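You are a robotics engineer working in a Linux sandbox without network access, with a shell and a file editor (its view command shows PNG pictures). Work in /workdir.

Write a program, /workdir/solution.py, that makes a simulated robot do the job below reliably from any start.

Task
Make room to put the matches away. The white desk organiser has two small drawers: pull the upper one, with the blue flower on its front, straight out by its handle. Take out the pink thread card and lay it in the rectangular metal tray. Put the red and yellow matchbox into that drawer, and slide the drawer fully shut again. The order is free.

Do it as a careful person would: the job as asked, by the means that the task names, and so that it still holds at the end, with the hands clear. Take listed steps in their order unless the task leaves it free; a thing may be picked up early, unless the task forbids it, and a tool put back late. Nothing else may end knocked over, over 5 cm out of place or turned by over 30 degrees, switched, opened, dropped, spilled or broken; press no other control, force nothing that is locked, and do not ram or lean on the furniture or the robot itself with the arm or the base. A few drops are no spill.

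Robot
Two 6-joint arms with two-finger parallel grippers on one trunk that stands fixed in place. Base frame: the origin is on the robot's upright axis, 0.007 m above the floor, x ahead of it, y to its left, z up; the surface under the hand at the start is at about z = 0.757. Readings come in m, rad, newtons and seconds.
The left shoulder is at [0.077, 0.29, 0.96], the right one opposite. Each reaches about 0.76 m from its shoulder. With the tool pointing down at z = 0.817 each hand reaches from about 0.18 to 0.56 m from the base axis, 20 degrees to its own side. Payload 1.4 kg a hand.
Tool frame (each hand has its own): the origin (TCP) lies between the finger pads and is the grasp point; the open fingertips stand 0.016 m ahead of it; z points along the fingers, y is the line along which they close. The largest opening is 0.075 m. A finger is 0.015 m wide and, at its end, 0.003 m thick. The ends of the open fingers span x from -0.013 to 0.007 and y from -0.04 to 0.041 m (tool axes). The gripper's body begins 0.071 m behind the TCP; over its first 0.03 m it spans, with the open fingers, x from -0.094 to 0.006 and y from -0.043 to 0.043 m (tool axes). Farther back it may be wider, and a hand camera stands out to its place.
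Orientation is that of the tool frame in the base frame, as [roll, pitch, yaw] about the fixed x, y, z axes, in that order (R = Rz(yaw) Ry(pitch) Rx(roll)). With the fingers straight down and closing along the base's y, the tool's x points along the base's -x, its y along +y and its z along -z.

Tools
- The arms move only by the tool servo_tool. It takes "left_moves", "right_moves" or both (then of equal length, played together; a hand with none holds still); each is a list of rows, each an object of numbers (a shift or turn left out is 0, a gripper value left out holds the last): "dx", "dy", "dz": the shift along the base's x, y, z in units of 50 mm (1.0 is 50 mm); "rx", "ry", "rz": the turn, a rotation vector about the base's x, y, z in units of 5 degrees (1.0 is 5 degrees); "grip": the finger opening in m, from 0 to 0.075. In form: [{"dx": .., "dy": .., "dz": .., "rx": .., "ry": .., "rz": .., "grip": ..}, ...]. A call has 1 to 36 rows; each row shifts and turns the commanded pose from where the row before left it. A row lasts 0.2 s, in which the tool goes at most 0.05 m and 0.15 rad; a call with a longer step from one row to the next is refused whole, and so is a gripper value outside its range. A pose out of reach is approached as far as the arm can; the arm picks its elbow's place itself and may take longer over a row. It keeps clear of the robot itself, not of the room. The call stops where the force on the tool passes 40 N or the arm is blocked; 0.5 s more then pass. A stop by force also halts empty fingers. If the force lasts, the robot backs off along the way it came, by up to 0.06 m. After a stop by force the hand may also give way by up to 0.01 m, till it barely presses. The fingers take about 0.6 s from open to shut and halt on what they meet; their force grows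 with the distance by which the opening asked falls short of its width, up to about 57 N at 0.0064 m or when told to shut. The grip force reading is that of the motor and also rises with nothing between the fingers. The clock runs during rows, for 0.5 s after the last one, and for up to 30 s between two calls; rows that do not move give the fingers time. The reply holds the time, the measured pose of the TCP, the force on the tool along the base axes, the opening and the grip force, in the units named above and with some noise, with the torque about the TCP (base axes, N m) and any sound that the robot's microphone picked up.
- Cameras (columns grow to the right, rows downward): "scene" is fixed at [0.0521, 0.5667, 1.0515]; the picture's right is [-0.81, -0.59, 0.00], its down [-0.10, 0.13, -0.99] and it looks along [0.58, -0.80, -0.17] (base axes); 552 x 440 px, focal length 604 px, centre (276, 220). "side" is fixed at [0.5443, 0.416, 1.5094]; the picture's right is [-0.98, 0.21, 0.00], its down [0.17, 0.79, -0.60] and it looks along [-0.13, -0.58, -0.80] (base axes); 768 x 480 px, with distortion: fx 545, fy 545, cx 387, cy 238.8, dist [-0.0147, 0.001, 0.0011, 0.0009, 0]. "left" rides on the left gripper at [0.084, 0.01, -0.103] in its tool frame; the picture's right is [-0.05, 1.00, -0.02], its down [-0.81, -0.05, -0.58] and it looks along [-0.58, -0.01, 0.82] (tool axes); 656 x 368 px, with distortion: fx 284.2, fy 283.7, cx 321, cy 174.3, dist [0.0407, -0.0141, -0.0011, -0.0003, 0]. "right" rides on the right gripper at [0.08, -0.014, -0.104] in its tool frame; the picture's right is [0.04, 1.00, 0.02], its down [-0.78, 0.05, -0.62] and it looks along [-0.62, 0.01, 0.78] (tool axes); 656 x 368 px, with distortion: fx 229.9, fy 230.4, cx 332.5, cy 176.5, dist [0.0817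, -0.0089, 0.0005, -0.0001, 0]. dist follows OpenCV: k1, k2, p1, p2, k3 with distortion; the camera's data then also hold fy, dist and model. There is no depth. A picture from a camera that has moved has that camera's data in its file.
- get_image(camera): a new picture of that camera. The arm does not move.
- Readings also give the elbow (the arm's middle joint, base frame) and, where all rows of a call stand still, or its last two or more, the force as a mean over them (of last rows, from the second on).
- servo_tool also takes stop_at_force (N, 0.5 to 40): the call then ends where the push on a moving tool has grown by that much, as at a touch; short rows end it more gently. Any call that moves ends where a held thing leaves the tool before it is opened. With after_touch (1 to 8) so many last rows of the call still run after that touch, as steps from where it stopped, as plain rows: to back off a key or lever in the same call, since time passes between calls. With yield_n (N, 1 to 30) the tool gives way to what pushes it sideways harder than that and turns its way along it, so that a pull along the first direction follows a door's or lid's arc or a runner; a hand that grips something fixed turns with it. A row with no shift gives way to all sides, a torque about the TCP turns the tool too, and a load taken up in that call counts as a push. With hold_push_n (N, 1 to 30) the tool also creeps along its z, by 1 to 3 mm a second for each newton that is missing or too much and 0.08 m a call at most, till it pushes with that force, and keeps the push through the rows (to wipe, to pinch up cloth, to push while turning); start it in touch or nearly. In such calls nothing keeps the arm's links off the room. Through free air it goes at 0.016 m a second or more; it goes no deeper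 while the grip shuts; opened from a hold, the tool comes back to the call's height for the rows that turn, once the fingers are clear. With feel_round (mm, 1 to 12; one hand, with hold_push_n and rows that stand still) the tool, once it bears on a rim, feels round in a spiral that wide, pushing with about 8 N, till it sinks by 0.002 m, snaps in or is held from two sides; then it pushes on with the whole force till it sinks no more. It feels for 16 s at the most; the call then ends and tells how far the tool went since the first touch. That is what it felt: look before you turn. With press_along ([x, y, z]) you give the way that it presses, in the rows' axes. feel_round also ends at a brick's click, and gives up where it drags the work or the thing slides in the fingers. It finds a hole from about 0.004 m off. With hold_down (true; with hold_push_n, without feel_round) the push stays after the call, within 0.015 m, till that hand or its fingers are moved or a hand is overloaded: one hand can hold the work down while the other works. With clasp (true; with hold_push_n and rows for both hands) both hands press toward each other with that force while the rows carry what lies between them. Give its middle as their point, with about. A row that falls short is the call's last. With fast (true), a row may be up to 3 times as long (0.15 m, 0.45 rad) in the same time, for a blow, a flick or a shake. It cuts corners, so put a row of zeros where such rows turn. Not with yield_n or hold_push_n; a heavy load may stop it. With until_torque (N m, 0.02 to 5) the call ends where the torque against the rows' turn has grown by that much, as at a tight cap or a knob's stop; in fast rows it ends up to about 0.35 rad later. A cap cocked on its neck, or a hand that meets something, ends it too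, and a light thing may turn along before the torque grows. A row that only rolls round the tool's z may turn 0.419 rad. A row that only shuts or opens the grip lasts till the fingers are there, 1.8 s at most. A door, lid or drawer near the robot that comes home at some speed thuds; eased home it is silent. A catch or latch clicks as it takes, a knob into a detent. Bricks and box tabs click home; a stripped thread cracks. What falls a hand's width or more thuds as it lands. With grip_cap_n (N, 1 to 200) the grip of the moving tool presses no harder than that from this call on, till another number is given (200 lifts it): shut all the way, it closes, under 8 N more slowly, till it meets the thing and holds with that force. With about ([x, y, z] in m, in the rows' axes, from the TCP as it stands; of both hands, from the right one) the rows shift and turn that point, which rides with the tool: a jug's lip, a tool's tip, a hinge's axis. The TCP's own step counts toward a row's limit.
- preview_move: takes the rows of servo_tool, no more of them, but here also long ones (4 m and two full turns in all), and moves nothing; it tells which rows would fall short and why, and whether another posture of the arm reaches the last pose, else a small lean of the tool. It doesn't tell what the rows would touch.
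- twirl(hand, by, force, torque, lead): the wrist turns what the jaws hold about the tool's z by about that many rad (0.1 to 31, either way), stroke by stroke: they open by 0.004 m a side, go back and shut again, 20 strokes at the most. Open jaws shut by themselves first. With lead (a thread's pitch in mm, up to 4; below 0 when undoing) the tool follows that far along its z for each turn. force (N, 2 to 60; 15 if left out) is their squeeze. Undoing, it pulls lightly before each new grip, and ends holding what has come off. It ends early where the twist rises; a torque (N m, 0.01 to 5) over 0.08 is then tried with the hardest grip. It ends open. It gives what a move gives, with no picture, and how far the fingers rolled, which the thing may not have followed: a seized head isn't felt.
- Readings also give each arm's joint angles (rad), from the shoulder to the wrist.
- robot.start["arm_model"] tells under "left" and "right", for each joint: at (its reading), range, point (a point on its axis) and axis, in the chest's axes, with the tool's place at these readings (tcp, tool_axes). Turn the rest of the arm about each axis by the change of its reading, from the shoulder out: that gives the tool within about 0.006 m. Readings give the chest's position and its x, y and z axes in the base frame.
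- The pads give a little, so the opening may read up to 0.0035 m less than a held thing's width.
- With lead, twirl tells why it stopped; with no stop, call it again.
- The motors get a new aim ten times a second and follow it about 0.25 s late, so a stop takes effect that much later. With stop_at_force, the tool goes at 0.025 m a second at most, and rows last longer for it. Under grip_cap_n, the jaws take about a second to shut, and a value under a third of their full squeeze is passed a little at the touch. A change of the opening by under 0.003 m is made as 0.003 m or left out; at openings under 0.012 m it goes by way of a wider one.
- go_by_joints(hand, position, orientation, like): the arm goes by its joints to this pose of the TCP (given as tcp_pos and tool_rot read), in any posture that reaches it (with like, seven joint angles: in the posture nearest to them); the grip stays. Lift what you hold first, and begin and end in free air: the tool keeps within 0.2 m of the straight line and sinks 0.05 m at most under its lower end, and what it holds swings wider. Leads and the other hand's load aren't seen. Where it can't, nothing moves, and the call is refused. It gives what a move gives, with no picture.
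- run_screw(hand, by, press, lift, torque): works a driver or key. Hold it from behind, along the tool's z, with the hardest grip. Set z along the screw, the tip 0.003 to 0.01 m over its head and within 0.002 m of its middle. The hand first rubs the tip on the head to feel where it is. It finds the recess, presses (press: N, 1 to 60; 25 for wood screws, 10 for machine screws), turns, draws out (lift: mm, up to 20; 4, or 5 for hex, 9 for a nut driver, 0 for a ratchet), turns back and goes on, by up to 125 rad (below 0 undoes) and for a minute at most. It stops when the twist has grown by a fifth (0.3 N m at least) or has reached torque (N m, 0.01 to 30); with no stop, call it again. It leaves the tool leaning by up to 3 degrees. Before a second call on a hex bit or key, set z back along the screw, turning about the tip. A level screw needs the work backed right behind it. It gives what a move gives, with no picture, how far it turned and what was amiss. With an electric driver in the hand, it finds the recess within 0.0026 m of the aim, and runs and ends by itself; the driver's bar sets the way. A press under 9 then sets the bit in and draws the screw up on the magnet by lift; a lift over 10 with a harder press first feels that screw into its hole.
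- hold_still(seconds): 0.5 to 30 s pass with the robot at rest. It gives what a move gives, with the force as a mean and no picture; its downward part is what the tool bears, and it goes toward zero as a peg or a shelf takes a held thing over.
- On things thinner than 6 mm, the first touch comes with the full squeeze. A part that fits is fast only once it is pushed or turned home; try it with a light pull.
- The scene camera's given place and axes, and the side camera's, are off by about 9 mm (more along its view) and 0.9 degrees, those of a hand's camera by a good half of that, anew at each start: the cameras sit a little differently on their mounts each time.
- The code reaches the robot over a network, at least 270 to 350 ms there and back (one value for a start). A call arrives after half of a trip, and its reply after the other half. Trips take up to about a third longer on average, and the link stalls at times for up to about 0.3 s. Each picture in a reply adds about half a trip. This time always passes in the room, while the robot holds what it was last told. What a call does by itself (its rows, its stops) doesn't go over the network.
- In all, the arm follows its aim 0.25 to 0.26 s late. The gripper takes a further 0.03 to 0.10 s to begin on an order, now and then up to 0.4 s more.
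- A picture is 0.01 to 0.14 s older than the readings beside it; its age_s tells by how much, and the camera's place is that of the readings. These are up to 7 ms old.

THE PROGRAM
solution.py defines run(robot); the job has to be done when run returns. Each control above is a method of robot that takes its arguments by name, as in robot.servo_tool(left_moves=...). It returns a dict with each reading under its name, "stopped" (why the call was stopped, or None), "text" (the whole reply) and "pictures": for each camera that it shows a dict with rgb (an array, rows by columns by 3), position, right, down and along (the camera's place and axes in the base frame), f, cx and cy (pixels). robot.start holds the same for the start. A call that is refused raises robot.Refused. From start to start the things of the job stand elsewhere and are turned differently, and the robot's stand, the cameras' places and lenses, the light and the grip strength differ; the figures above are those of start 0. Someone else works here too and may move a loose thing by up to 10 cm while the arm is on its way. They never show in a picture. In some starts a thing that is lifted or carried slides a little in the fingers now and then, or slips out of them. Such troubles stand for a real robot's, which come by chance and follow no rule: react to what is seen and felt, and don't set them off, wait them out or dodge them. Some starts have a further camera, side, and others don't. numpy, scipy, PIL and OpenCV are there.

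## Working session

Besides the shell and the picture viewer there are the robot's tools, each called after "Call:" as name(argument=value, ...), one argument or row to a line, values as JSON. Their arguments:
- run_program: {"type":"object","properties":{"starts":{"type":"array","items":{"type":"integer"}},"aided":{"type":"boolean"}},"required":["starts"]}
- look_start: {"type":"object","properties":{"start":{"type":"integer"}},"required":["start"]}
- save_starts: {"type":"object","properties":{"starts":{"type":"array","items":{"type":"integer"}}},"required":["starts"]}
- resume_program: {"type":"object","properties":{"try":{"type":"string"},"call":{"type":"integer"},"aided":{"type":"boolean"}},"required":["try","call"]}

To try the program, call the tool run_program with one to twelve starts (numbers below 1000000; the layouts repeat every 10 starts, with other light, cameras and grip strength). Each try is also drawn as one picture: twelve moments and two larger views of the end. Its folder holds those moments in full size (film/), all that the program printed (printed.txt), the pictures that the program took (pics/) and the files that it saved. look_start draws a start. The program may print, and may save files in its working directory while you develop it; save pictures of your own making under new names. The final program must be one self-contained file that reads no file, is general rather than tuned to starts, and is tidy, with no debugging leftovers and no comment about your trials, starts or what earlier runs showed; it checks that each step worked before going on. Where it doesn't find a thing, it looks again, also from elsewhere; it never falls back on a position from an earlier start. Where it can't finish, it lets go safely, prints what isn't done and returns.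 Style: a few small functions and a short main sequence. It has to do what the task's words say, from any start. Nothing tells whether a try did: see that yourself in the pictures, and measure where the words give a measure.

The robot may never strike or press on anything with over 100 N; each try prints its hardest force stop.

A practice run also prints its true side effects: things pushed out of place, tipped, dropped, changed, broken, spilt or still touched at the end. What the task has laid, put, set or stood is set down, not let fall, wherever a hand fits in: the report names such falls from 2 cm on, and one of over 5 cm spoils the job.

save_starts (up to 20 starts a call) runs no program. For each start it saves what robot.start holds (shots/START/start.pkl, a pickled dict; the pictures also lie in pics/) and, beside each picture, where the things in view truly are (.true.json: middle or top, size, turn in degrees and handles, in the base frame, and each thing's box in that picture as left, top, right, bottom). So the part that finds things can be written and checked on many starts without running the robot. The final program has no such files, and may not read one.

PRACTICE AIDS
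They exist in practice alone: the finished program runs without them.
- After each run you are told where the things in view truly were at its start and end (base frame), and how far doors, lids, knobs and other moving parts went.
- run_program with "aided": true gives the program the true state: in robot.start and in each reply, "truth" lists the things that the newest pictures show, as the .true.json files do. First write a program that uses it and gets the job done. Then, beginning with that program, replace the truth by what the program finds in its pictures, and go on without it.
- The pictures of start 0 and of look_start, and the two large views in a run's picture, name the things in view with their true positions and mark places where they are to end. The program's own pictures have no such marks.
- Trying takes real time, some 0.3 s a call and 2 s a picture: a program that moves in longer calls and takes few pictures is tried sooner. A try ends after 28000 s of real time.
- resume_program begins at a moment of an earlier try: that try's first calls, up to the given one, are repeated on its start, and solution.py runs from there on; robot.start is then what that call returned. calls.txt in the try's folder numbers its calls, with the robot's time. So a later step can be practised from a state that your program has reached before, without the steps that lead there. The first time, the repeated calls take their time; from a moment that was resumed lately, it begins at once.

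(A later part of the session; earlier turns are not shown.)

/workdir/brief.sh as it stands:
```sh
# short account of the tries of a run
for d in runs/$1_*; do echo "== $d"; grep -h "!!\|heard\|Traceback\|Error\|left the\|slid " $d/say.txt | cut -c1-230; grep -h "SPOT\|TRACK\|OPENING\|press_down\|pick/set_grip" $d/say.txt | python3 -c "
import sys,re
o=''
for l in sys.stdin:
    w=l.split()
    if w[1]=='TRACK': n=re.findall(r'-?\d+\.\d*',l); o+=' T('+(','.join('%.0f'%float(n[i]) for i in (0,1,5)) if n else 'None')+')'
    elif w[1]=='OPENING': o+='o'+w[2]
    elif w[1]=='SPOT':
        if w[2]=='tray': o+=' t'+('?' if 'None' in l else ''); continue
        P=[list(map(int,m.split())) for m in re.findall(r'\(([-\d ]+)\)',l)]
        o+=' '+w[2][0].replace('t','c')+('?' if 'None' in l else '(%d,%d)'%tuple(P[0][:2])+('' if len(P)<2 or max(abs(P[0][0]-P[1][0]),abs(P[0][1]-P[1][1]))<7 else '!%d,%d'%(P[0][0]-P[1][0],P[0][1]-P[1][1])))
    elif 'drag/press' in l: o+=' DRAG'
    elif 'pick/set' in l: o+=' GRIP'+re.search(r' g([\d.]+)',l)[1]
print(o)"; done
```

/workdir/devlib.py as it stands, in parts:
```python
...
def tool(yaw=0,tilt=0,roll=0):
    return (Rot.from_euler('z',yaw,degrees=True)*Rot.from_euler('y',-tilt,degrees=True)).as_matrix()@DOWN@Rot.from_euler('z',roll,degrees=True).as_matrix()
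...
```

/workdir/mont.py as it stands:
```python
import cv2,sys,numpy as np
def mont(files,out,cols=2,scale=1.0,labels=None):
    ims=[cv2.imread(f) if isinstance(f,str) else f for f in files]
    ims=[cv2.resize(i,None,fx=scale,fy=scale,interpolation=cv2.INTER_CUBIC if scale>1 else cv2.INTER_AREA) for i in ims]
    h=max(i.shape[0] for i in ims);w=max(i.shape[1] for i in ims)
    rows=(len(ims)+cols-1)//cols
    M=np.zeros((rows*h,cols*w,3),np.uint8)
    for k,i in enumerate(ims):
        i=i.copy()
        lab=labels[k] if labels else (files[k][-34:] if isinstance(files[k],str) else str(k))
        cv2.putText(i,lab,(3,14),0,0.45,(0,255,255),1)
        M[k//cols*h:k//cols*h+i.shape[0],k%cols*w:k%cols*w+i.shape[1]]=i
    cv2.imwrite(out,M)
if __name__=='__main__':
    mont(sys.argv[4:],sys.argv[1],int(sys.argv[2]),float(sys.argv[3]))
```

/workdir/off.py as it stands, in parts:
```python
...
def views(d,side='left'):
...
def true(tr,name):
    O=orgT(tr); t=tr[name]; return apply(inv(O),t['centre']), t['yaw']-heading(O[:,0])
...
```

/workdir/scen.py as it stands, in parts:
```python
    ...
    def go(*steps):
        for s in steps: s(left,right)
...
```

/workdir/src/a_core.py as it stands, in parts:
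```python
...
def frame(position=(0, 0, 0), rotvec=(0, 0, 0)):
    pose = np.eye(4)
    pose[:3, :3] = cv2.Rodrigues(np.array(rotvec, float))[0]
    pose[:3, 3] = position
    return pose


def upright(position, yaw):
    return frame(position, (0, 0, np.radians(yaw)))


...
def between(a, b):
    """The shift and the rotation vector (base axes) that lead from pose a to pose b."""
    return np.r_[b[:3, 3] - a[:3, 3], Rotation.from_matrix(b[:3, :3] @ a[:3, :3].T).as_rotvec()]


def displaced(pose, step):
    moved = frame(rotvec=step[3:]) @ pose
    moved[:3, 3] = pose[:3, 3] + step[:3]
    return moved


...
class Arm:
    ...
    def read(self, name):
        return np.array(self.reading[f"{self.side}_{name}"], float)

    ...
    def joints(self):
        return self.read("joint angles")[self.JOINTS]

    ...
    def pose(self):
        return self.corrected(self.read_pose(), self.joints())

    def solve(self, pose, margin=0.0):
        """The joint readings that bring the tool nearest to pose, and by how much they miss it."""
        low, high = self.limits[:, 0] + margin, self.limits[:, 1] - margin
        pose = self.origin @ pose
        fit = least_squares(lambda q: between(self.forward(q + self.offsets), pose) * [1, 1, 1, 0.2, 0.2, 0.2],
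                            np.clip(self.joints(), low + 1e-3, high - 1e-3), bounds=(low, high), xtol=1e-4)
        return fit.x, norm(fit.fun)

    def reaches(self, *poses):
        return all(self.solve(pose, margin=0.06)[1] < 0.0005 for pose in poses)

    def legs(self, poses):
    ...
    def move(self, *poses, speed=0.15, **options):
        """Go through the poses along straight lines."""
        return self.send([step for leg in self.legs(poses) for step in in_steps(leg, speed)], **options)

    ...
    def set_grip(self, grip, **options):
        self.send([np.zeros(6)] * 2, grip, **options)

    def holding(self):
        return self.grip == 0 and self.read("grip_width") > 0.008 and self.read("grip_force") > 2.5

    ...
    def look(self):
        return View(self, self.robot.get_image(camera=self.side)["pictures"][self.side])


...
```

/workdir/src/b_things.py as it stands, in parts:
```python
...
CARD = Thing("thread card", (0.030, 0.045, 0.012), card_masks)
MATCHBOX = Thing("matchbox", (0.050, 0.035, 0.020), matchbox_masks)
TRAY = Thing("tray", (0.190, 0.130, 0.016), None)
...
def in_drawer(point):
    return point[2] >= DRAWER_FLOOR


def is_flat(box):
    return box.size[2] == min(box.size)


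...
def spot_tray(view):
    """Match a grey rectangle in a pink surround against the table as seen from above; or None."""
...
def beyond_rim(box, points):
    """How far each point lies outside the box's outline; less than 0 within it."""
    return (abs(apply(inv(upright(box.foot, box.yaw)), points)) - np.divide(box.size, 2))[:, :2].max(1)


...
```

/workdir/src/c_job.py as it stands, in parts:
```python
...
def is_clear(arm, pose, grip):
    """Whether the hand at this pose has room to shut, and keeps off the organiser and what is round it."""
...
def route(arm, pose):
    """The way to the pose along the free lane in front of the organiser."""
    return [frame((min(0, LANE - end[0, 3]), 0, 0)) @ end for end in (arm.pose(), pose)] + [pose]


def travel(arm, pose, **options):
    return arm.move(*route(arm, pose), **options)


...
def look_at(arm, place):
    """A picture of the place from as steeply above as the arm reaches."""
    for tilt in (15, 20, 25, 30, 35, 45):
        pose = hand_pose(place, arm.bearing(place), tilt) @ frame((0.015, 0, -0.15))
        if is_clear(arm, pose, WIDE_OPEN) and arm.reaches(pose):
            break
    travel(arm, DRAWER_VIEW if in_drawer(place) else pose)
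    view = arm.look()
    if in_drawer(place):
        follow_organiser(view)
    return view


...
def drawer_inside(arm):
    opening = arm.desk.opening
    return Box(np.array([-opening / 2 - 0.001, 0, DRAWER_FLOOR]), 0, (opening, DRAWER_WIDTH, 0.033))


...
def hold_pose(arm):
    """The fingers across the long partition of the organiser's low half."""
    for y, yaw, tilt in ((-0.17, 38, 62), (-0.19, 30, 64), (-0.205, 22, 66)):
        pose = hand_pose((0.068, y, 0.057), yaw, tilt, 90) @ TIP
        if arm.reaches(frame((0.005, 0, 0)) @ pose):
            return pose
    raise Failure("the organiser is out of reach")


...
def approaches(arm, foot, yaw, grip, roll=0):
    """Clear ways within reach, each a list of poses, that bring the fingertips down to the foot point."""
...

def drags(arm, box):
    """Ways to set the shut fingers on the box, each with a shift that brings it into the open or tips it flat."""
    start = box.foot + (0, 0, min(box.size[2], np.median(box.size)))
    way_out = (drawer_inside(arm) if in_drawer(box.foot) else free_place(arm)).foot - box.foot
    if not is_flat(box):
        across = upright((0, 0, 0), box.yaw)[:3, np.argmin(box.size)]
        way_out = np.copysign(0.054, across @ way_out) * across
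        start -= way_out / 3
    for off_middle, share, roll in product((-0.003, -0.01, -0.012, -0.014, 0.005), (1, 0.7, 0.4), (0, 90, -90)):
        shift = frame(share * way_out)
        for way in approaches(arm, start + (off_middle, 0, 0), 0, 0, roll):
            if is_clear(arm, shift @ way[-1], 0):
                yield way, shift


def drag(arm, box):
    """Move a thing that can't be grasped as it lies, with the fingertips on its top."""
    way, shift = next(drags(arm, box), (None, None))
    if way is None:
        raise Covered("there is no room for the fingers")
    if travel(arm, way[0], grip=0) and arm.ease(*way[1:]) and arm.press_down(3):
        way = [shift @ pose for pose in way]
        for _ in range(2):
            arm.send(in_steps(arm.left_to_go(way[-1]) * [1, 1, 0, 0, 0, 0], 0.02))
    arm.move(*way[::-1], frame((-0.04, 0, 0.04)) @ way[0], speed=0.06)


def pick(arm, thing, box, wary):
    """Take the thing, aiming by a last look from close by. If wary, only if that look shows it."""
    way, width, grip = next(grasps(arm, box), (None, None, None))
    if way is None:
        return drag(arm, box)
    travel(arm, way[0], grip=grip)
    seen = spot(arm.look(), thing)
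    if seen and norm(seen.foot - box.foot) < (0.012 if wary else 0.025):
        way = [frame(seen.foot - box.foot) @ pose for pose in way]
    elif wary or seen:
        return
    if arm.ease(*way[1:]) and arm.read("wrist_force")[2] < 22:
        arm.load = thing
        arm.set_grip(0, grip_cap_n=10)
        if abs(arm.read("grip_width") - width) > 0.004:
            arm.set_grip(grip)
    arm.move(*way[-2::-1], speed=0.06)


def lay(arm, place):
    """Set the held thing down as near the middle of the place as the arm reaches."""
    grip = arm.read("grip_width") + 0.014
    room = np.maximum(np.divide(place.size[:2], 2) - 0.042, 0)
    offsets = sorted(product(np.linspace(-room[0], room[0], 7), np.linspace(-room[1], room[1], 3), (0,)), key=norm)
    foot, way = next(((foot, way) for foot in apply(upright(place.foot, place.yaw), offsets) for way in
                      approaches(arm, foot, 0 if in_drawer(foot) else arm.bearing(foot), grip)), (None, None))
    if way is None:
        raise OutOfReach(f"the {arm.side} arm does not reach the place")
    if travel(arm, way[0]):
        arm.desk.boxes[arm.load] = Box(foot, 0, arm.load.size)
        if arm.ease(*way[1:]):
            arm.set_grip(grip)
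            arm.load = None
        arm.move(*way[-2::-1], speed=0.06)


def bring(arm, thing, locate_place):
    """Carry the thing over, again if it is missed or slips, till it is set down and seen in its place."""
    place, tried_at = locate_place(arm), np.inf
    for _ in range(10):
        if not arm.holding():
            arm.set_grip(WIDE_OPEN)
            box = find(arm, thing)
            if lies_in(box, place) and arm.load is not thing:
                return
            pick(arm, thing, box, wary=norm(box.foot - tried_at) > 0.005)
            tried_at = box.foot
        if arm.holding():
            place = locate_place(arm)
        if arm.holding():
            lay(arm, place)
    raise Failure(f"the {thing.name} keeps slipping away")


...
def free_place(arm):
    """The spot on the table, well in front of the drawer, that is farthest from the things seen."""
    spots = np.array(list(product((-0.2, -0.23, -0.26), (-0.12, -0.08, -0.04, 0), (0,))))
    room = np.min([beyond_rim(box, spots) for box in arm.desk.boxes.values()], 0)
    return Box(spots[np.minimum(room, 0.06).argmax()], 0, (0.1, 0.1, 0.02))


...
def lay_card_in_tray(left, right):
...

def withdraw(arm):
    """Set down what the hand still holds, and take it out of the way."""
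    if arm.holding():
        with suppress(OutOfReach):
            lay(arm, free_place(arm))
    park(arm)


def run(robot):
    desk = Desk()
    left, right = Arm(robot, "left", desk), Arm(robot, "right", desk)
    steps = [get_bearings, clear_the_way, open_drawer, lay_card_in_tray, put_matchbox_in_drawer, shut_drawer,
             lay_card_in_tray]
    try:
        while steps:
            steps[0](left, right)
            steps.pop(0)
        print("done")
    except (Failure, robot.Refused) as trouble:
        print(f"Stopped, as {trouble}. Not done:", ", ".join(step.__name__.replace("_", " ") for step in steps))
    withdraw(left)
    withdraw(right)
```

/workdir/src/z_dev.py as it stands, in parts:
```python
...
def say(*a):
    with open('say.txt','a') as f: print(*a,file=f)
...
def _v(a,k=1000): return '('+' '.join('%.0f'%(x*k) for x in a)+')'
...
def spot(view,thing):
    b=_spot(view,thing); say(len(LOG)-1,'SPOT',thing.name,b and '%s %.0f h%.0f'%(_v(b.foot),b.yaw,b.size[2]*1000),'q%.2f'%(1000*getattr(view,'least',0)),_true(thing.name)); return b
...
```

```bash
cd /workdir && grep -h -B3 -A5 "left the" runs/021_start36/say.txt | cut -c1-220; for d in runs/02[2-4]_*; do echo $d $(grep -c DROP $d/say.txt); done; python3 - <<'E'
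p='src/a_core.py'; s=open(p).read()
s=s.replace('''        return all(self.solve(pose, margin=0.06)[1] < 0.0005 for pose in poses)
''','''        """Whether it gets to each pose with the elbow still bent and no joint at its end."""
        return all(miss < 0.0005 and joints[2] > 0.55 for joints, miss in (self.solve(pose, 0.06) for pose in poses))
''')
open(p,'w').write(s)
p='src/c_job.py'; s=open(p).read()
s=s.replace("arm.reaches(frame((0.005, 0, 0)) @ pose)","arm.reaches(pose)")
s=s.replace('''def withdraw(arm):''','''def recheck_card(left, right):
    """See that the card still lies in the tray, and put it back if either has been moved."""
    lay_card_in_tray(left, right)


def withdraw(arm):''')
s=s.replace('''shut_drawer,
             lay_card_in_tray]''','''shut_drawer,
             recheck_card]''')
open(p,'w').write(s)
E
cat > s5.py <<'E'
_tv2=travel; todo={CARD:1,MATCHBOX:1}
def tv(arm,pose,**k):
    ok=_tv2(arm,pose,**k)
    if arm.holding() and todo[arm.load]:
        todo[arm.load]=0; arm.set_grip(0.065); arm.set_grip(0); say(0,'OPENING DROP'); return False
    return ok
globals()['travel']=tv
go(clear_the_way,open_drawer,lay_card_in_tray,put_matchbox_in_drawer,shut_drawer,recheck_card)
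E
python3 scen.py s5.py
```

```text
51 PREVIEW left hand would fall short: row 4, 5 (row 4: the arm would meet the robot's body; short by 0.02 m and 0.0 rad;
52 PREVIEW left hand would fall short: row 4, 5 (row 4: the arm would meet the robot's body; short by 0.025 m and 0.0 rad
53 PREVIEW left hand would fall short: row 4, 5 (row 4: the arm would meet the robot's body; short by 0.029 m and 0.0 rad
55 L plant t71 tip (-272 62 46) lag (0 0 0) F (-1 -0 0) g14.9 0.2 !! stopped in row 5 (left hand): the held thing left the tool; the commanded pose is now the measured one stopped in row 5 (left hand): the held thing lef
56 L plant/ease t72 tip (-272 61 32) lag (-2 0 -2) F (1 1 1) g0.0 0.1  
57 L plant/ease t74 tip (-272 62 20) lag (-3 0 -8) F (-4 2 12) g0.0 0.0  
58 L plant/ease t75 tip (-273 61 17) lag (-2 0 -23) F (-11 3 35) g0.0 0.0  
59 L plant/set_grip t76 tip (-266 68 21) lag (0 0 0) F (-3 4 3) g36.7 0.1 !! stopped in row 1 (left hand): the force on the tool passed its limit at 63 N (the readings are from after the stop); the commanded pose is now 
60 L plant t78 tip (-280 56 41) lag (6 5 6) F (-3 2 -1) g13.0 0.0  
runs/022_start35 5
runs/022_start37 1
runs/022_start38 5
runs/022_start41 5
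runs/023_start37 0
runs/024_start37 0
```

Call:
run_program(
  starts=[53,50,59,46],
  aided=true,
)

```text
start 53: the program ran to its end; ended at 400 s after 212 calls; force stops 0; side effects: matchbox tipped; matchbox was dropped, not set down; matchbox was let fall 11 cm into its place; picture: runs/029_start53/film.png
truly, at the start (base frame, m): upper organiser drawer middle [0.65, 0.144, 0.828], slid to 0.0 (shut 0.0, open 0.085); pink thread card middle [0.643, 0.136, 0.827], turned -74.0 degrees; candle tray top [0.486, -0.186, 0.774], turned 168.0 degrees; matchbox middle [0.295, -0.037, 0.78], turned -29.0 degrees; upper organiser drawer top [0.656, 0.144, 0.819], turned -86.0 degrees; foil mould middle [0.358, 0.276, 0.773], turned 45.0 degrees; foil mould middle [0.461, 0.247, 0.773], turned -106.0 degrees; foil mould middle [0.425, 0.325, 0.773], turned -94.0 degrees; foil mould middle [0.477, 0.313, 0.773], turned 113.0 degrees; tabbed wick middle [0.535, 0.291, 0.771], turned 155.0 degrees; foil mould middle [0.481, 0.36, 0.773], turned 20.0 degrees; tabbed wick middle [0.548, 0.289, 0.772], turned -7.0 degrees; tabbed wick middle [0.541, 0.299, 0.771], turned 42.0 degrees; foil mould middle [0.404, 0.414, 0.773], turned -68.0 degrees; foil mould middle [0.449, 0.4, 0.773], turned 56.0 degrees; tabbed wick middle [0.535, 0.329, 0.779], turned -3.0 degrees
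truly, at the end (base frame, m): upper organiser drawer middle [0.653, 0.141, 0.828], slid to 0.0 (shut 0.0, open 0.085); pink thread card middle [0.484, -0.184, 0.78], turned -49.0 degrees; candle tray top [0.49, -0.191, 0.774], turned 168.0 degrees; matchbox middle [0.643, 0.142, 0.831], turned -179.0 degrees; sponge middle [0.345, -0.422, 0.786]; wax-filled foil mould middle [0.344, 0.441, 0.773], turned 94.0 degrees; steel spoon middle [0.26, 0.484, 0.775], turned -89.0 degrees; foil mould middle [0.358, 0.276, 0.773], turned 45.0 degrees; foil mould middle [0.381, 0.459, 0.773], turned 129.0 degrees; foil mould middle [0.404, 0.414, 0.773], turned -68.0 degrees; foil mould middle [0.425, 0.325, 0.773], turned -94.0 degrees; foil mould middle [0.395, 0.506, 0.773], turned 146.0 degrees; foil mould middle [0.436, 0.44, 0.773], turned -86.0 degrees; plastic wax scraper middle [0.431, -0.502, 0.777], turned 81.0 degrees; foil mould middle [0.449, 0.4, 0.773], turned 56.0 degrees; foil mould middle [0.428, 0.48, 0.773], turned -134.0 degrees
truly, parts that move: upper organiser drawer slides from 0 (shut) to 85 (open) mm: 0 at the start, 0 to 83.5 on the way, 0 at the end; lower organiser drawer slides from 0 (shut) to 85 (open) mm: 0 at the start, 0 to 0 on the way, 0 at the end
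done

start 50: the program ran to its end; ended at 347 s after 187 calls; force stops 0; side effects: none; picture: runs/029_start50/film.png
truly, at the start (base frame, m): upper organiser drawer middle [0.665, 0.098, 0.826], slid to 0.0 (shut 0.0, open 0.085); pink thread card middle [0.657, 0.092, 0.825], turned -84.0 degrees; candle tray top [0.416, -0.21, 0.772], turned 1.0 degrees; matchbox middle [0.499, 0.013, 0.778], turned -62.0 degrees; upper organiser drawer top [0.67, 0.097, 0.817], turned -96.0 degrees; cooling tray middle [0.416, -0.21, 0.776], turned 1.0 degrees; foil mould middle [0.359, 0.288, 0.771], turned 34.0 degrees; foil mould middle [0.414, 0.243, 0.771], turned -75.0 degrees; foil mould middle [0.453, 0.311, 0.771], turned -111.0 degrees; sponge middle [0.285, -0.427, 0.784]; foil mould middle [0.507, 0.28, 0.771], turned 157.0 degrees; pink lip balm pot middle [0.627, -0.106, 0.79], turned -96.0 degrees; black toadstool figurine middle [0.584, -0.314, 0.791], turned 30.0 degrees; foil mould middle [0.445, 0.396, 0.771], turned -75.0 degrees; wax-filled foil mould middle [0.389, 0.43, 0.771], turned 87.0 degrees; small ink pad middle [0.63, -0.076, 0.781], turned -96.0 degrees
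truly, at the end (base frame, m): upper organiser drawer middle [0.665, 0.095, 0.826], slid to 0.0 (shut 0.0, open 0.085); pink thread card middle [0.416, -0.211, 0.778], turned 122.0 degrees; candle tray top [0.419, -0.213, 0.772], turned 2.0 degrees; matchbox middle [0.658, 0.095, 0.829], turned -8.0 degrees; sponge middle [0.285, -0.427, 0.784]; plastic wax scraper middle [0.361, -0.516, 0.775], turned 74.0 degrees; foil mould middle [0.359, 0.288, 0.771], turned 34.0 degrees; foil mould middle [0.414, 0.243, 0.771], turned -75.0 degrees; foil mould middle [0.453, 0.311, 0.771], turned -111.0 degrees; crushed foil mould middle [0.388, -0.624, 0.774], turned -71.0 degrees; wax pellet tub middle [0.488, -0.508, 0.805], turned -96.0 degrees; foil mould middle [0.507, 0.28, 0.771], turned 157.0 degrees; cooling tray middle [0.419, -0.213, 0.776], turned 2.0 degrees; tabbed wick middle [0.56, 0.258, 0.769], turned 148.0 degrees; tabbed wick middle [0.568, 0.266, 0.769], turned 35.0 degrees; black toadstool figurine middle [0.584, -0.314, 0.791], turned 30.0 degrees
truly, parts that move: upper organiser drawer slides from 0 (shut) to 85 (open) mm: 0 at the start, 0 to 84.5 on the way, 0 at the end; lower organiser drawer slides from 0 (shut) to 85 (open) mm: 0 at the start, 0 to 0 on the way, 0 at the end
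done

start 59: the program ran to its end; ended at 350 s after 169 calls; force stops 0; side effects: candle tray was pushed out of place; thread card was dropped, not set down; pink thread card was let fall 8 cm into its place; picture: runs/029_start59/film.png
truly, at the start (base frame, m): upper organiser drawer middle [0.67, 0.213, 0.825], slid to 0.0 (shut 0.0, open 0.085); pink thread card middle [0.663, 0.205, 0.824], turned -77.0 degrees; candle tray top [0.484, 0.058, 0.771], turned -128.0 degrees; matchbox middle [0.32, 0.188, 0.777], turned 106.0 degrees; upper organiser drawer top [0.676, 0.213, 0.817], turned -89.0 degrees; foil mould middle [0.343, 0.364, 0.77], turned 102.0 degrees; foil mould middle [0.407, 0.36, 0.77], turned -84.0 degrees; foil mould middle [0.465, 0.319, 0.77], turned -114.0 degrees; cooling tray middle [0.484, 0.058, 0.775], turned -128.0 degrees; foil mould middle [0.471, 0.392, 0.77], turned 138.0 degrees; foil mould middle [0.399, 0.45, 0.77], turned -26.0 degrees; tabbed wick middle [0.544, 0.358, 0.768], turned 155.0 degrees; foil mould middle [0.492, 0.429, 0.77], turned 19.0 degrees; wax-filled foil mould middle [0.355, 0.51, 0.77], turned 93.0 degrees; tabbed wick middle [0.558, 0.357, 0.77], turned -8.0 degrees; foil mould middle [0.459, 0.469, 0.77], turned 56.0 degrees
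truly, at the end (base frame, m): upper organiser drawer middle [0.673, 0.209, 0.825], slid to 0.0 (shut 0.0, open 0.085); pink thread card middle [0.4, -0.164, 0.783], turned 33.0 degrees; candle tray top [0.364, -0.235, 0.789], turned -146.0 degrees; matchbox middle [0.32, 0.188, 0.777], turned 106.0 degrees; cooling tray middle [0.364, -0.234, 0.793], turned -146.0 degrees; sponge middle [0.347, -0.352, 0.785]; pink toadstool figurine middle [0.633, -0.15, 0.79], turned -11.0 degrees; plastic wax scraper middle [0.433, -0.433, 0.774], turned 80.0 degrees; wax pellet tub middle [0.558, -0.411, 0.805], turned -90.0 degrees; black toadstool figurine middle [0.677, -0.211, 0.79], turned -10.0 degrees; red toadstool figurine middle [0.677, -0.093, 0.79], turned -111.0 degrees; yellow toadstool figurine middle [0.673, -0.266, 0.79], turned 30.0 degrees; crushed foil mould middle [0.472, -0.537, 0.773], turned -65.0 degrees; pink lip balm pot middle [0.656, 0.002, 0.789], turned -91.0 degrees; small ink pad middle [0.656, 0.032, 0.78], turned -91.0 degrees; paper clip box middle [0.656, 0.072, 0.781], turned -91.0 degrees
truly, parts that move: upper organiser drawer slides from 0 (shut) to 85 (open) mm: 0 at the start, 0 to 84.1 on the way, 0 at the end; lower organiser drawer slides from 0 (shut) to 85 (open) mm: 0 at the start, 0 to 0 on the way, 0 at the end
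ace, tried_at = locate_place(arm), np.inf
                      ~~~~~~~~~~~~^^^^^
  File "solution.py", line 874, in locate_tray
    return find(arm, TRAY)
  File "solution.py", line 629, in find
    raise Covered(f"the {thing.name} is not to be seen")
<run_path>.Covered: the tray is not to be seen

start 46: the program ran to its end; ended at 430 s after 235 calls; force stops 0; side effects: matchbox tipped; thread card was dropped, not set down; pink thread card was let fall 10 cm into its place; picture: runs/029_start46/film.png
truly, at the start (base frame, m): upper organiser drawer middle [0.623, 0.213, 0.818], slid to 0.0 (shut 0.0, open 0.085); pink thread card middle [0.616, 0.206, 0.818], turned -73.0 degrees; candle tray top [0.428, -0.037, 0.764], turned -21.0 degrees; matchbox middle [0.318, 0.17, 0.77], turned 79.0 degrees; cooling tray middle [0.428, -0.037, 0.768], turned -21.0 degrees; foil mould middle [0.277, 0.359, 0.763], turned 57.0 degrees; foil mould middle [0.396, 0.309, 0.763], turned -60.0 degrees; foil mould middle [0.349, 0.38, 0.763], turned -166.0 degrees; foil mould middle [0.415, 0.386, 0.763], turned 142.0 degrees; foil mould middle [0.347, 0.453, 0.763], turned -64.0 degrees; tabbed wick middle [0.491, 0.358, 0.761], turned 159.0 degrees; foil mould middle [0.433, 0.424, 0.763], turned 23.0 degrees; tabbed wick middle [0.504, 0.357, 0.763], turned -4.0 degrees; flower snow globe middle [0.614, 0.208, 0.91], turned -85.0 degrees; foil mould middle [0.399, 0.462, 0.763], turned 60.0 degrees; tabbed wick middle [0.497, 0.367, 0.761], turned 45.0 degrees
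truly, at the end (base frame, m): upper organiser drawer middle [0.621, 0.21, 0.818], slid to 0.0 (shut 0.0, open 0.085); pink thread card middle [0.421, -0.031, 0.77], turned 47.0 degrees; candle tray top [0.429, -0.039, 0.764], turned -21.0 degrees; matchbox middle [0.668, 0.211, 0.829], turned 160.0 degrees; cooling tray middle [0.429, -0.039, 0.768], turned -21.0 degrees; sponge middle [0.342, -0.365, 0.776]; plastic wax scraper middle [0.432, -0.439, 0.767], turned 84.0 degrees; red toadstool figurine middle [0.641, -0.07, 0.783], turned -48.0 degrees; pink lip balm pot middle [0.62, 0.003, 0.783], turned -87.0 degrees; pink toadstool figurine middle [0.661, -0.133, 0.783], turned -46.0 degrees; small ink pad middle [0.617, 0.033, 0.773], turned -87.0 degrees; black toadstool figurine middle [0.661, -0.201, 0.783], turned -6.0 degrees; paper clip box middle [0.614, 0.072, 0.774], turned -87.0 degrees; yellow toadstool figurine middle [0.66, -0.257, 0.783], turned 34.0 degrees; crushed foil mould middle [0.478, -0.54, 0.767], turned -61.0 degrees; wax pellet tub middle [0.556, -0.41, 0.798], turned -86.0 degrees
truly, parts that move: upper organiser drawer slides from 0 (shut) to 85 (open) mm: 0 at the start, 0 to 85 on the way, 0 at the end; lower organiser drawer slides from 0 (shut) to 85 (open) mm: 0 at the start, 0 to 0 on the way, 0 at the end
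 ~~~~~~~~~~~~~^^^^^^^^^^^^^
  File "solution.py", line 892, in clear_the_way
    x, y, _ = find(left, MATCHBOX).foot
              ~~~~^^^^^^^^^^^^^^^^
  File "solution.py", line 629, in find
    raise Covered(f"the {thing.name} is not to be seen")
<run_path>.Covered: the matchbox is not to be seen
```

```bash
cd /workdir && sh brief.sh 029 | cut -c1-900; grep -n -A60 DROP runs/029_start59/say.txt | grep -v LEFT | cut -c1-170 | head -60
```

```text
== runs/029_start46
74 L tv/set_grip t144 tip (-198 -198 132) lag (1 -1 -2) F (1 -0 0) g65.2 0.0   heard: thud
209 L push/ease t375 tip (-0 -14 64) lag (7 2 -4) F (-8 0 3) g0.0 14.1   heard: thud
Traceback (most recent call last):
Traceback (most recent call last):
== runs/029_start50
104 L tv/set_grip t190 tip (-208 -281 121) lag (-2 0 -3) F (-4 7 -2) g65.3 0.1   heard: thud
 t t t m(-110,-102) m(-107,-102) m(-107,-102) m(-104,-102) GRIP49.8oDROP m(-203,-116) m(-204,-119) m(-203,-120) GRIP49.8 m(-201,-121) T(1,-1,-0)o-1.5 T(-1,-1,-0)o85.0 t T(0,0,-0)o85.5 c(-47,-7) c(-46,-7) GRIP47.2oDROP t T(0,-0,0)o85.5 c? c? c(-186,-344)!0,-10 c(-183,-343)!3,-9 c(-180,-344)!6,-10 GRIP29.4 t c(-152,-343)!6,-8 T(-0,-0,0)o84.0 T(1,0,-0)o85.5 m(-202,-123) m(-199,-123) GRIP49.8 T(-0,0,-0)o85.5 T(-0,-0,0)o85.5 m(-44,-1) T(0,-0,0)o85.0 T(1,-1,-1)o-1.0 t c(-153,-345)!4,-10
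== runs/029_start53
145 L tv/set_grip t260 tip (-85 -3 185) lag (2 3 -6) F (-2 1 -1) g64.6 0.0   heard: thud
199 L push/ease t367 tip (1 -15 65) lag (10 3 -10) F (-9 3 5) g0.0 17.2   heard: thud
 t? t t t m(-319,-156) m(-320,-154) T(-0,1,0)o-1.0 T(-0,0,-1)o84.5 t T(-0,-0,-0)oNone c(-12,-9) DRAG T(-0,0,0)oNone c(-44,4) c(-42,4) GRIP44.6oDROP t T(0,-0,-0)oNone c? c? c(-176,-273)!3,-10 c? c(-175,-273)!4,-10 c? GRIP29.9 t c(-129,-325)!6,-8 T(-0,-0,0)o84.0 T(0,0,-0)oNone m(-319,-158) m(-318,-161) GRIP49.8oDROP T(0,-0,-0)oNone m? m? m? T(0,0,0)oNone m(-21,-15) DRAG T(-0,-0,0)oNone m(-43,-1) m(-41,-1) GRIP49.8 T(0,0,-0)oNone T(-0,-0,-0)oNone m(-46,0) T(-0,-0,0)o84.5 T(3,-0,-2)o-0.5 t c(-124,-334)!5,-14
== runs/029_start59
74 L tv/set_grip t149 tip (-183 -125 131) lag (0 -2 -2) F (-4 4 -1) g64.6 0.0   heard: thud
131 L inspect_drawer/tv t262 tip (-104 -3 146) lag (-2 4 -1) F (-8 2 -2) g75.1 0.1   heard: thud
141 L push/ease t289 tip (-1 -14 65) lag (7 1 -9) F (-9 2 4) g0.0 1.0   heard: thud
Traceback (most recent call last):
Traceback (most recent call last):
91:0 OPENING DROP
92-76 SPOT tray (-140 -158 4) 52 h16 q0.00 true (-138 -152 8) 51 tilt 0
93-77 L bring/set_grip t156 tip (-183 -126 130) lag (0 -1 -1) F (2 -0 1) g74.5 0.1  
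94-78 L look_at/tv t159 tip (-86 -0 180) lag (4 0 -1) F (-10 2 -4) g74.5 0.0  
95-79 TRACK [ 0.3 -0.2 -0.3 -0.2 -0.2 -0. ]
96-79 OPENING None 0.0841
97-79 SPOT thread card None q2.20 true (-82 -103 17) 166 tilt 15
98-80 L look_at/tv t162 tip (-247 -39 127) lag (-3 0 -2) F (-2 2 -0) g74.5 0.0  
99-81 SPOT thread card None q2.20 true (-82 -103 17) 166 tilt 15
100-82 L look_at/tv t166 tip (-221 -214 127) lag (0 0 -2) F (-5 5 -1) g74.5 0.3  
101-83 SPOT thread card (-70 -105 0) 154 h12 q2.11 true (-82 -103 17) 166 tilt 15
102-84 L look_at/tv t169 tip (-122 -85 127) lag (1 0 -2) F (-9 3 -2) g74.5 0.0  
103-85 SPOT thread card (-75 -106 0) 156 h12 q1.20 true (-82 -103 17) 166 tilt 15
104-87 L drag/tv t173 tip (-77 -108 63) lag (1 1 -4) F (-1 1 0) g32.6 0.1  
105-88 L drag/ease t175 tip (-75 -107 43) lag (-0 2 -5) F (1 -1 1) g7.2 0.1  
107-89 L drag/ease t176 tip (-73 -106 28) lag (-3 2 -7) F (-2 -0 2) g0.0 0.1  
109-90 L drag/ease t178 tip (-71 -108 25) lag (-8 3 -18) F (-0 -0 5) g0.0 0.4  
111-91 L drag/press_down t181 tip (-71 -109 25) lag (-12 5 -16) F (-1 -0 4) g0.0 0.1  
112-93 L pick/drag t191 tip (-205 -1 12) lag (-8 6 -3) F (5 -2 -2) g0.0 0.0  
113-94 L pick/drag t193 tip (-205 0 12) lag (-4 6 -2) F (-2 0 -0) g0.0 0.0  
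114-95 L pick/drag t196 tip (-237 -2 99) lag (-4 2 -0) F (4 -1 -1) g0.0 0.1  
115-96 L bring/set_grip t198 tip (-239 -1 98) lag (-2 1 1) F (2 -0 0) g75.1 0.1  
116-97 L look_at/tv t200 tip (-126 -89 129) lag (0 3 -4) F (-10 3 -2) g75.1 0.1  
117-98 SPOT thread card None q2.20 true (-174 -20 10) 5 tilt 0
118-99 L look_at/tv t203 tip (-250 -41 123) lag (-0 3 2) F (4 -3 -0) g75.1 0.1  
119-100 SPOT thread card (-173 -22 0) 6 h12 q1.38 true (-174 -20 10) 5 tilt 0
120-101 L look_at/tv t206 tip (-227 -8 127) lag (1 1 -2) F (-4 1 -1) g75.1 0.0  
121-102 SPOT thread card (-174 -23 0) 6 h12 q1.11 true (-174 -20 10) 5 tilt 0
122-104 L pick/tv t209 tip (-169 -24 53) lag (-3 1 -6) F (0 1 2) g68.9 0.2  
123-105 SPOT thread card (-173 -23 0) 6 h12 q0.99 true (-174 -20 10) 5 tilt 0
124-106 L pick/ease t212 tip (-172 -23 29) lag (-2 2 -5) F (0 1 1) g68.9 0.1  
126-107 L pick/ease t213 tip (-170 -24 14) lag (-3 2 -5) F (-1 2 3) g68.9 0.2  
128-108 L pick/ease t214 tip (-168 -23 5) lag (-5 2 -8) F (-0 -0 3) g68.9 0.1  
130-109 L pick/set_grip t220 tip (-169 -24 5) lag (-5 3 -7) F (-1 1 2) g47.5 12.9  
131-110 L bring/pick t222 tip (-180 -21 35) lag (8 -2 12) F (0 1 -4) g47.5 13.8  
132-111 L look_at/tv t225 tip (-187 -128 128) lag (-0 -2 1) F (-8 5 -4) g47.5 12.8  
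133-112 SPOT tray None q0.00 true (-204 -196 117) 58 tilt 23
134-113 L look_at/tv t228 tip (-251 -38 121) lag (1 -0 5) F (4 -2 -1) g47.5 13.6  
135-114 SPOT tray None q0.00 true (-259 -109 110) 65 tilt 23
136-115 L look_at/tv t231 tip (-220 -211 124) lag (-1 -2 1) F (-5 5 -2) g47.5 14.0  
137-116 SPOT tray None q0.00 true (-251 -274 111) 47 tilt 23
138-117 L look_at/tv t235 tip (-86 -2 176) lag (4 2 4) F (-10 2 -5) g47.5 14.0  
139-118 TRACK None
140-118 SPOT tray None q0.00 true (-63 -73 171) 88 tilt 9
141-119 L look_at/tv t239 tip (-152 -98 125) lag (2 1 0) F (-4 0 -2) g47.5 13.5  
142-120 SPOT tray None q0.00 true (-163 -170 113) 64 tilt 23
143-121 L look_at/tv t243 tip (-332 34 124) lag (-1 -0 1) F (3 -2 -0) g47.5 13.5  
144-122 SPOT tray None q0.00 true (-326 -38 114) 74 tilt 22
145-123 L look_at/tv t246 tip (-322 -121 123) lag (1 -2 3) F (-3 2 -1) g47.5 13.2  
146-124 SPOT tray None q0.00 true (-352 -183 111) 47 tilt 23
147-125 L look_at/tv t250 tip (-176 48 123) lag (2 -1 2) F (-5 1 -1) g47.5 13.7  
148-126 SPOT tray None q0.00 true (-162 -23 115) 81 tilt 23
149-127 L look_at/tv t255 tip (-237 -327 119) lag (-2 -0 1) F (-4 5 -3) g47.5 13.3  
150-128 SPOT tray (-160 -474 4) 124 h16 q0.00 true (-282 -384 106) 36 tilt 18
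151-129 L look_at/tv t257 tip (-212 -392 100) lag (-2 -4 2) F (0 0 -0) g47.5 13.6  
```

View /workdir/runs/029_start59/film.png

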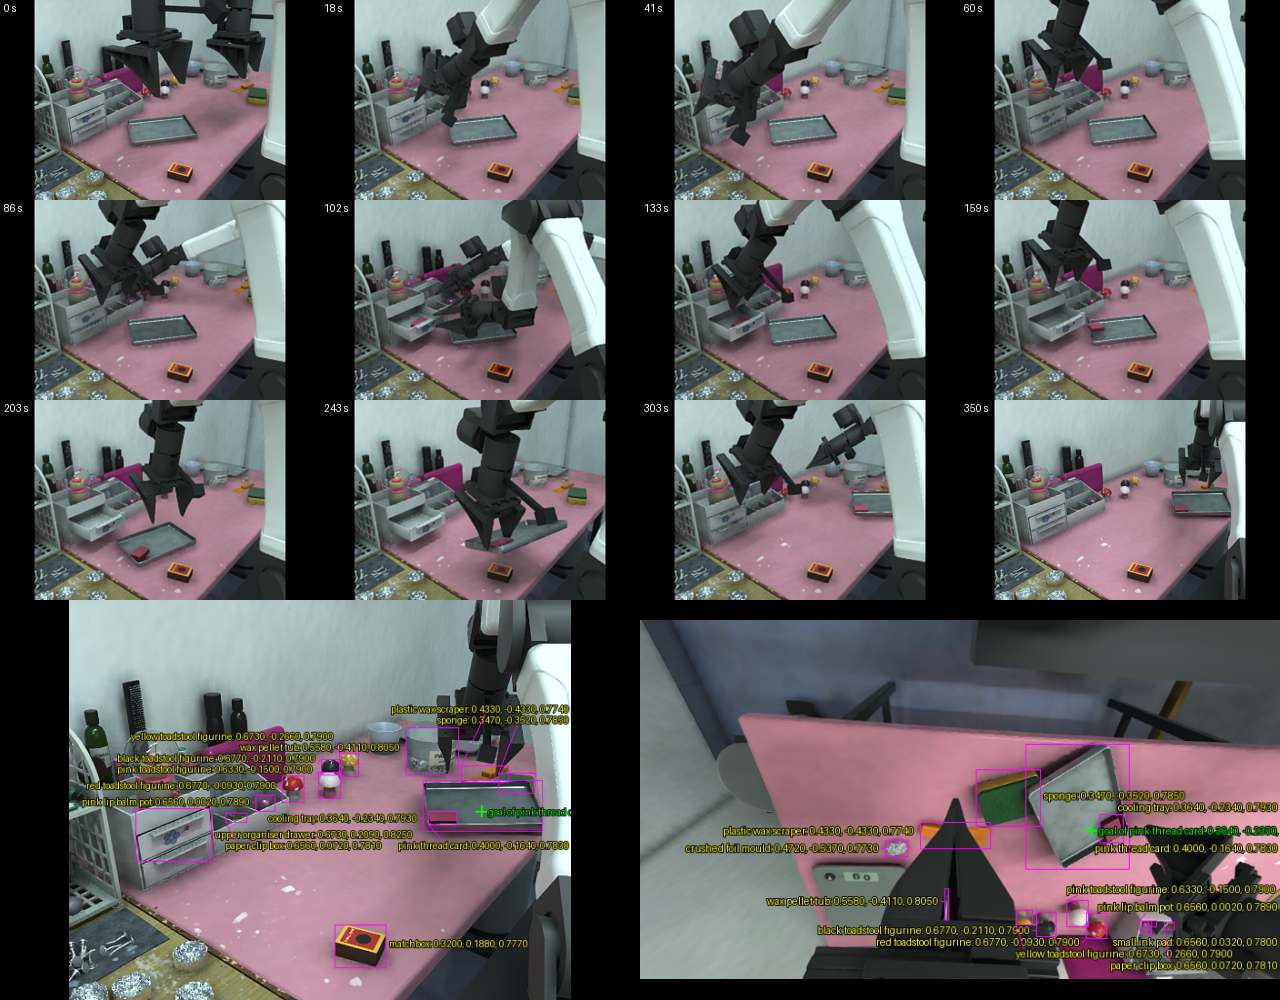

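```bash
cd /workdir && cat > t28.py <<'E'
from off import *
o=''
for d in sorted(glob.glob('runs/01[89]_*')):
    arm,V=views(d)
    for v in V:
        if v.tag.endswith('/lay') and v.tool[2,3]<0.08 and abs(v.grip-.0445)<.003:
            b=spot_tray(v); p,y=true(v.tr,'cooling tray')
            o+=d[-2:]+':'+('None' if b is None else '%.0f,%.0f'%tuple((b.foot-p)[:2]*1000))+'  '
print(o)
E
python3 t28.py; grep -n "SPOT match" runs/029_start46/say.txt | tail -15 | head -7
```

```text
22:15,-21  26:6,-12  27:4,-18  28:6,-19  29:-3,-2  30:7,-7  31:-11,-4  33:9,-28  34:7,-11  35:13,-5  36:6,-12  37:4,-12  38:9,-20  39:0,-6  40:2,-9  41:-7,-8  43:7,-24  
167:140 SPOT matchbox (-109 41 0) 72 h20 q1.96 true (-117 48 18) 38 tilt 90
169:142 SPOT matchbox (-112 45 0) 70 h20 q0.92 true (-117 48 18) 38 tilt 90
171:145 SPOT matchbox (-117 48 0) 162 h35 q1.21 true (-117 48 18) 38 tilt 90
196:162 SPOT matchbox (-44 -1 52) 0 h35 q1.12 true (-44 -1 69) 98 tilt 90
212:186 SPOT matchbox (7 -2 52) 88 h20 q1.31 true (1 -1 69) 99 tilt 90
228:198 SPOT matchbox (18 -3 52) 88 h20 q1.18 true (12 -2 69) 99 tilt 90
259:219 SPOT matchbox None q2.20 true (97 -2 69) 67 tilt 90
```

```bash
cd /workdir && grep -h "SPOT \(match\|thread\)" runs/01[89]_*/say.txt runs/02*/say.txt | grep -v None | python3 -c "
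import sys,re,collections
C=collections.Counter()
for l in sys.stdin:
    m=re.search(r'SPOT (\w+).* h(\d+) .*tilt (\d+)',l)
    if m: C[m[1],m[2],round(int(m[3])/45)*45]+=1
for k in sorted(C): print(k,C[k])"; grep "SPOT.* h\(35\|50\|30\|45\) .*tilt \([0-9]\|180\|1[0-9]\)$" runs/01[89]_*/say.txt runs/02*/say.txt; grep "SPOT.* h\(20\|12\) .*tilt [4-9][0-9]$" runs/01[89]_*/say.txt runs/02*/say.txt
```

```text
('matchbox', '20', 0) 264
('matchbox', '20', 45) 2
('matchbox', '20', 90) 4
('matchbox', '20', 180) 4
('matchbox', '35', 90) 4
('thread', '12', 0) 171
('thread', '12', 180) 31
('thread', '30', 90) 4
('thread', '45', 90) 21
runs/029_start46/say.txt:140 SPOT matchbox (-109 41 0) 72 h20 q1.96 true (-117 48 18) 38 tilt 90
runs/029_start46/say.txt:142 SPOT matchbox (-112 45 0) 70 h20 q0.92 true (-117 48 18) 38 tilt 90
runs/029_start46/say.txt:186 SPOT matchbox (7 -2 52) 88 h20 q1.31 true (1 -1 69) 99 tilt 90
runs/029_start46/say.txt:198 SPOT matchbox (18 -3 52) 88 h20 q1.18 true (12 -2 69) 99 tilt 90
```

```bash
cd /workdir && python3 - <<'E'
p='src/c_job.py'; s=open(p).read()
def rep(a,b):
    global s
    assert s.count(a)==1,a
    s=s.replace(a,b)
old=s[s.index('def drags(arm, box):'):s.index('def drag(arm, box):')]
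rep(old,'''def way_out(arm, box):
    """The shift that brings the box to the middle of the drawer, off the tray's rim or onto the open table."""
    if in_drawer(box.foot):
        return drawer_inside(arm).foot - box.foot
    tray = arm.desk.boxes[TRAY]
    gap, outward = beyond_rim(tray, [box.foot])[0], (box.foot - tray.foot) * (1, 1, 0)
    return np.copysign(0.03, gap) * outward / norm(outward) if gap < 0.04 else free_place(arm).foot - box.foot


def drags(arm, box):
    """Ways to set the shut fingers on the box, each with a shift that brings it into the open or tips it flat."""
    start, full_shift = box.foot + (0, 0, min(box.size[2], np.median(box.size))), way_out(arm, box)
    if not is_flat(box):
        across = upright((0, 0, 0), box.yaw)[:3, np.argmin(box.size)]
        full_shift = np.copysign(0.054, across @ full_shift) * across
        start -= full_shift / 3
    for off_middle, share, roll in product((-0.003, -0.01, -0.012, -0.014, 0.005), (1, 0.7, 0.4), (0, 90, -90)):
        shift = frame(share * full_shift)
        for way in approaches(arm, start + (off_middle, 0, 0), 0, 0, roll):
            if is_clear(arm, shift @ way[-1], 0):
                yield way, shift


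''')
rep('''    seen = spot(arm.look(), thing)
    if seen and norm''','''    seen = spot(arm.look(), thing)
    if seen and not is_flat(seen):
        return drag(arm, seen)
    if seen and norm''')
rep('''def lay(arm, place):''','''def has_moved(arm, place):
    """Whether the place is the tray, and a last look shows it elsewhere."""
    seen = place is arm.desk.boxes.get(TRAY) and spot(arm.look(), TRAY)
    return bool(seen) and norm(seen.foot - place.foot) > 0.04


def lay(arm, place):''')
rep('''    if travel(arm, way[0]):
''','''    if travel(arm, way[0]) and not has_moved(arm, place):
''')
rep('''    place, tried_at = locate_place(arm), np.inf
    for _ in range(10):
''','''    tried_at = np.inf
    for _ in range(10):
        place = locate_place(arm)
''')
rep('''        if arm.holding():
            place = locate_place(arm)
''','')
open(p,'w').write(s)
E
cat > s5.py <<'E'
_tv2=travel; todo={CARD:2,MATCHBOX:2}; rng=np.random.default_rng(int(c[2]*1e4)+layout)
def tv(arm,pose,**k):
    if arm.holding() and todo[arm.load] and desk.opening>.05:
        P=[arm.pose()]+route(arm,pose); D=np.cumsum([0]+[norm(between(a,b)[:3]) for a,b in zip(P,P[1:])]); u=rng.uniform(0,D[-1]); i=np.searchsorted(D,u)-1
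        arm.move(*P[1:i+1],displaced(P[i],between(P[i],P[i+1])*(u-D[i])/(D[i+1]-D[i])))
        todo[arm.load]-=1; arm.set_grip(arm.read('grip_width')+.012); arm.set_grip(0); say(0,'OPENING DROP'+_v(arm.pose()[:3,3]).replace(' ',',')); return False
    return _tv2(arm,pose,**k)
globals()['travel']=tv
go(clear_the_way,open_drawer,lay_card_in_tray,put_matchbox_in_drawer,shut_drawer,recheck_card)
E
python3 scen.py s5.py
```

```text
(no output)
```

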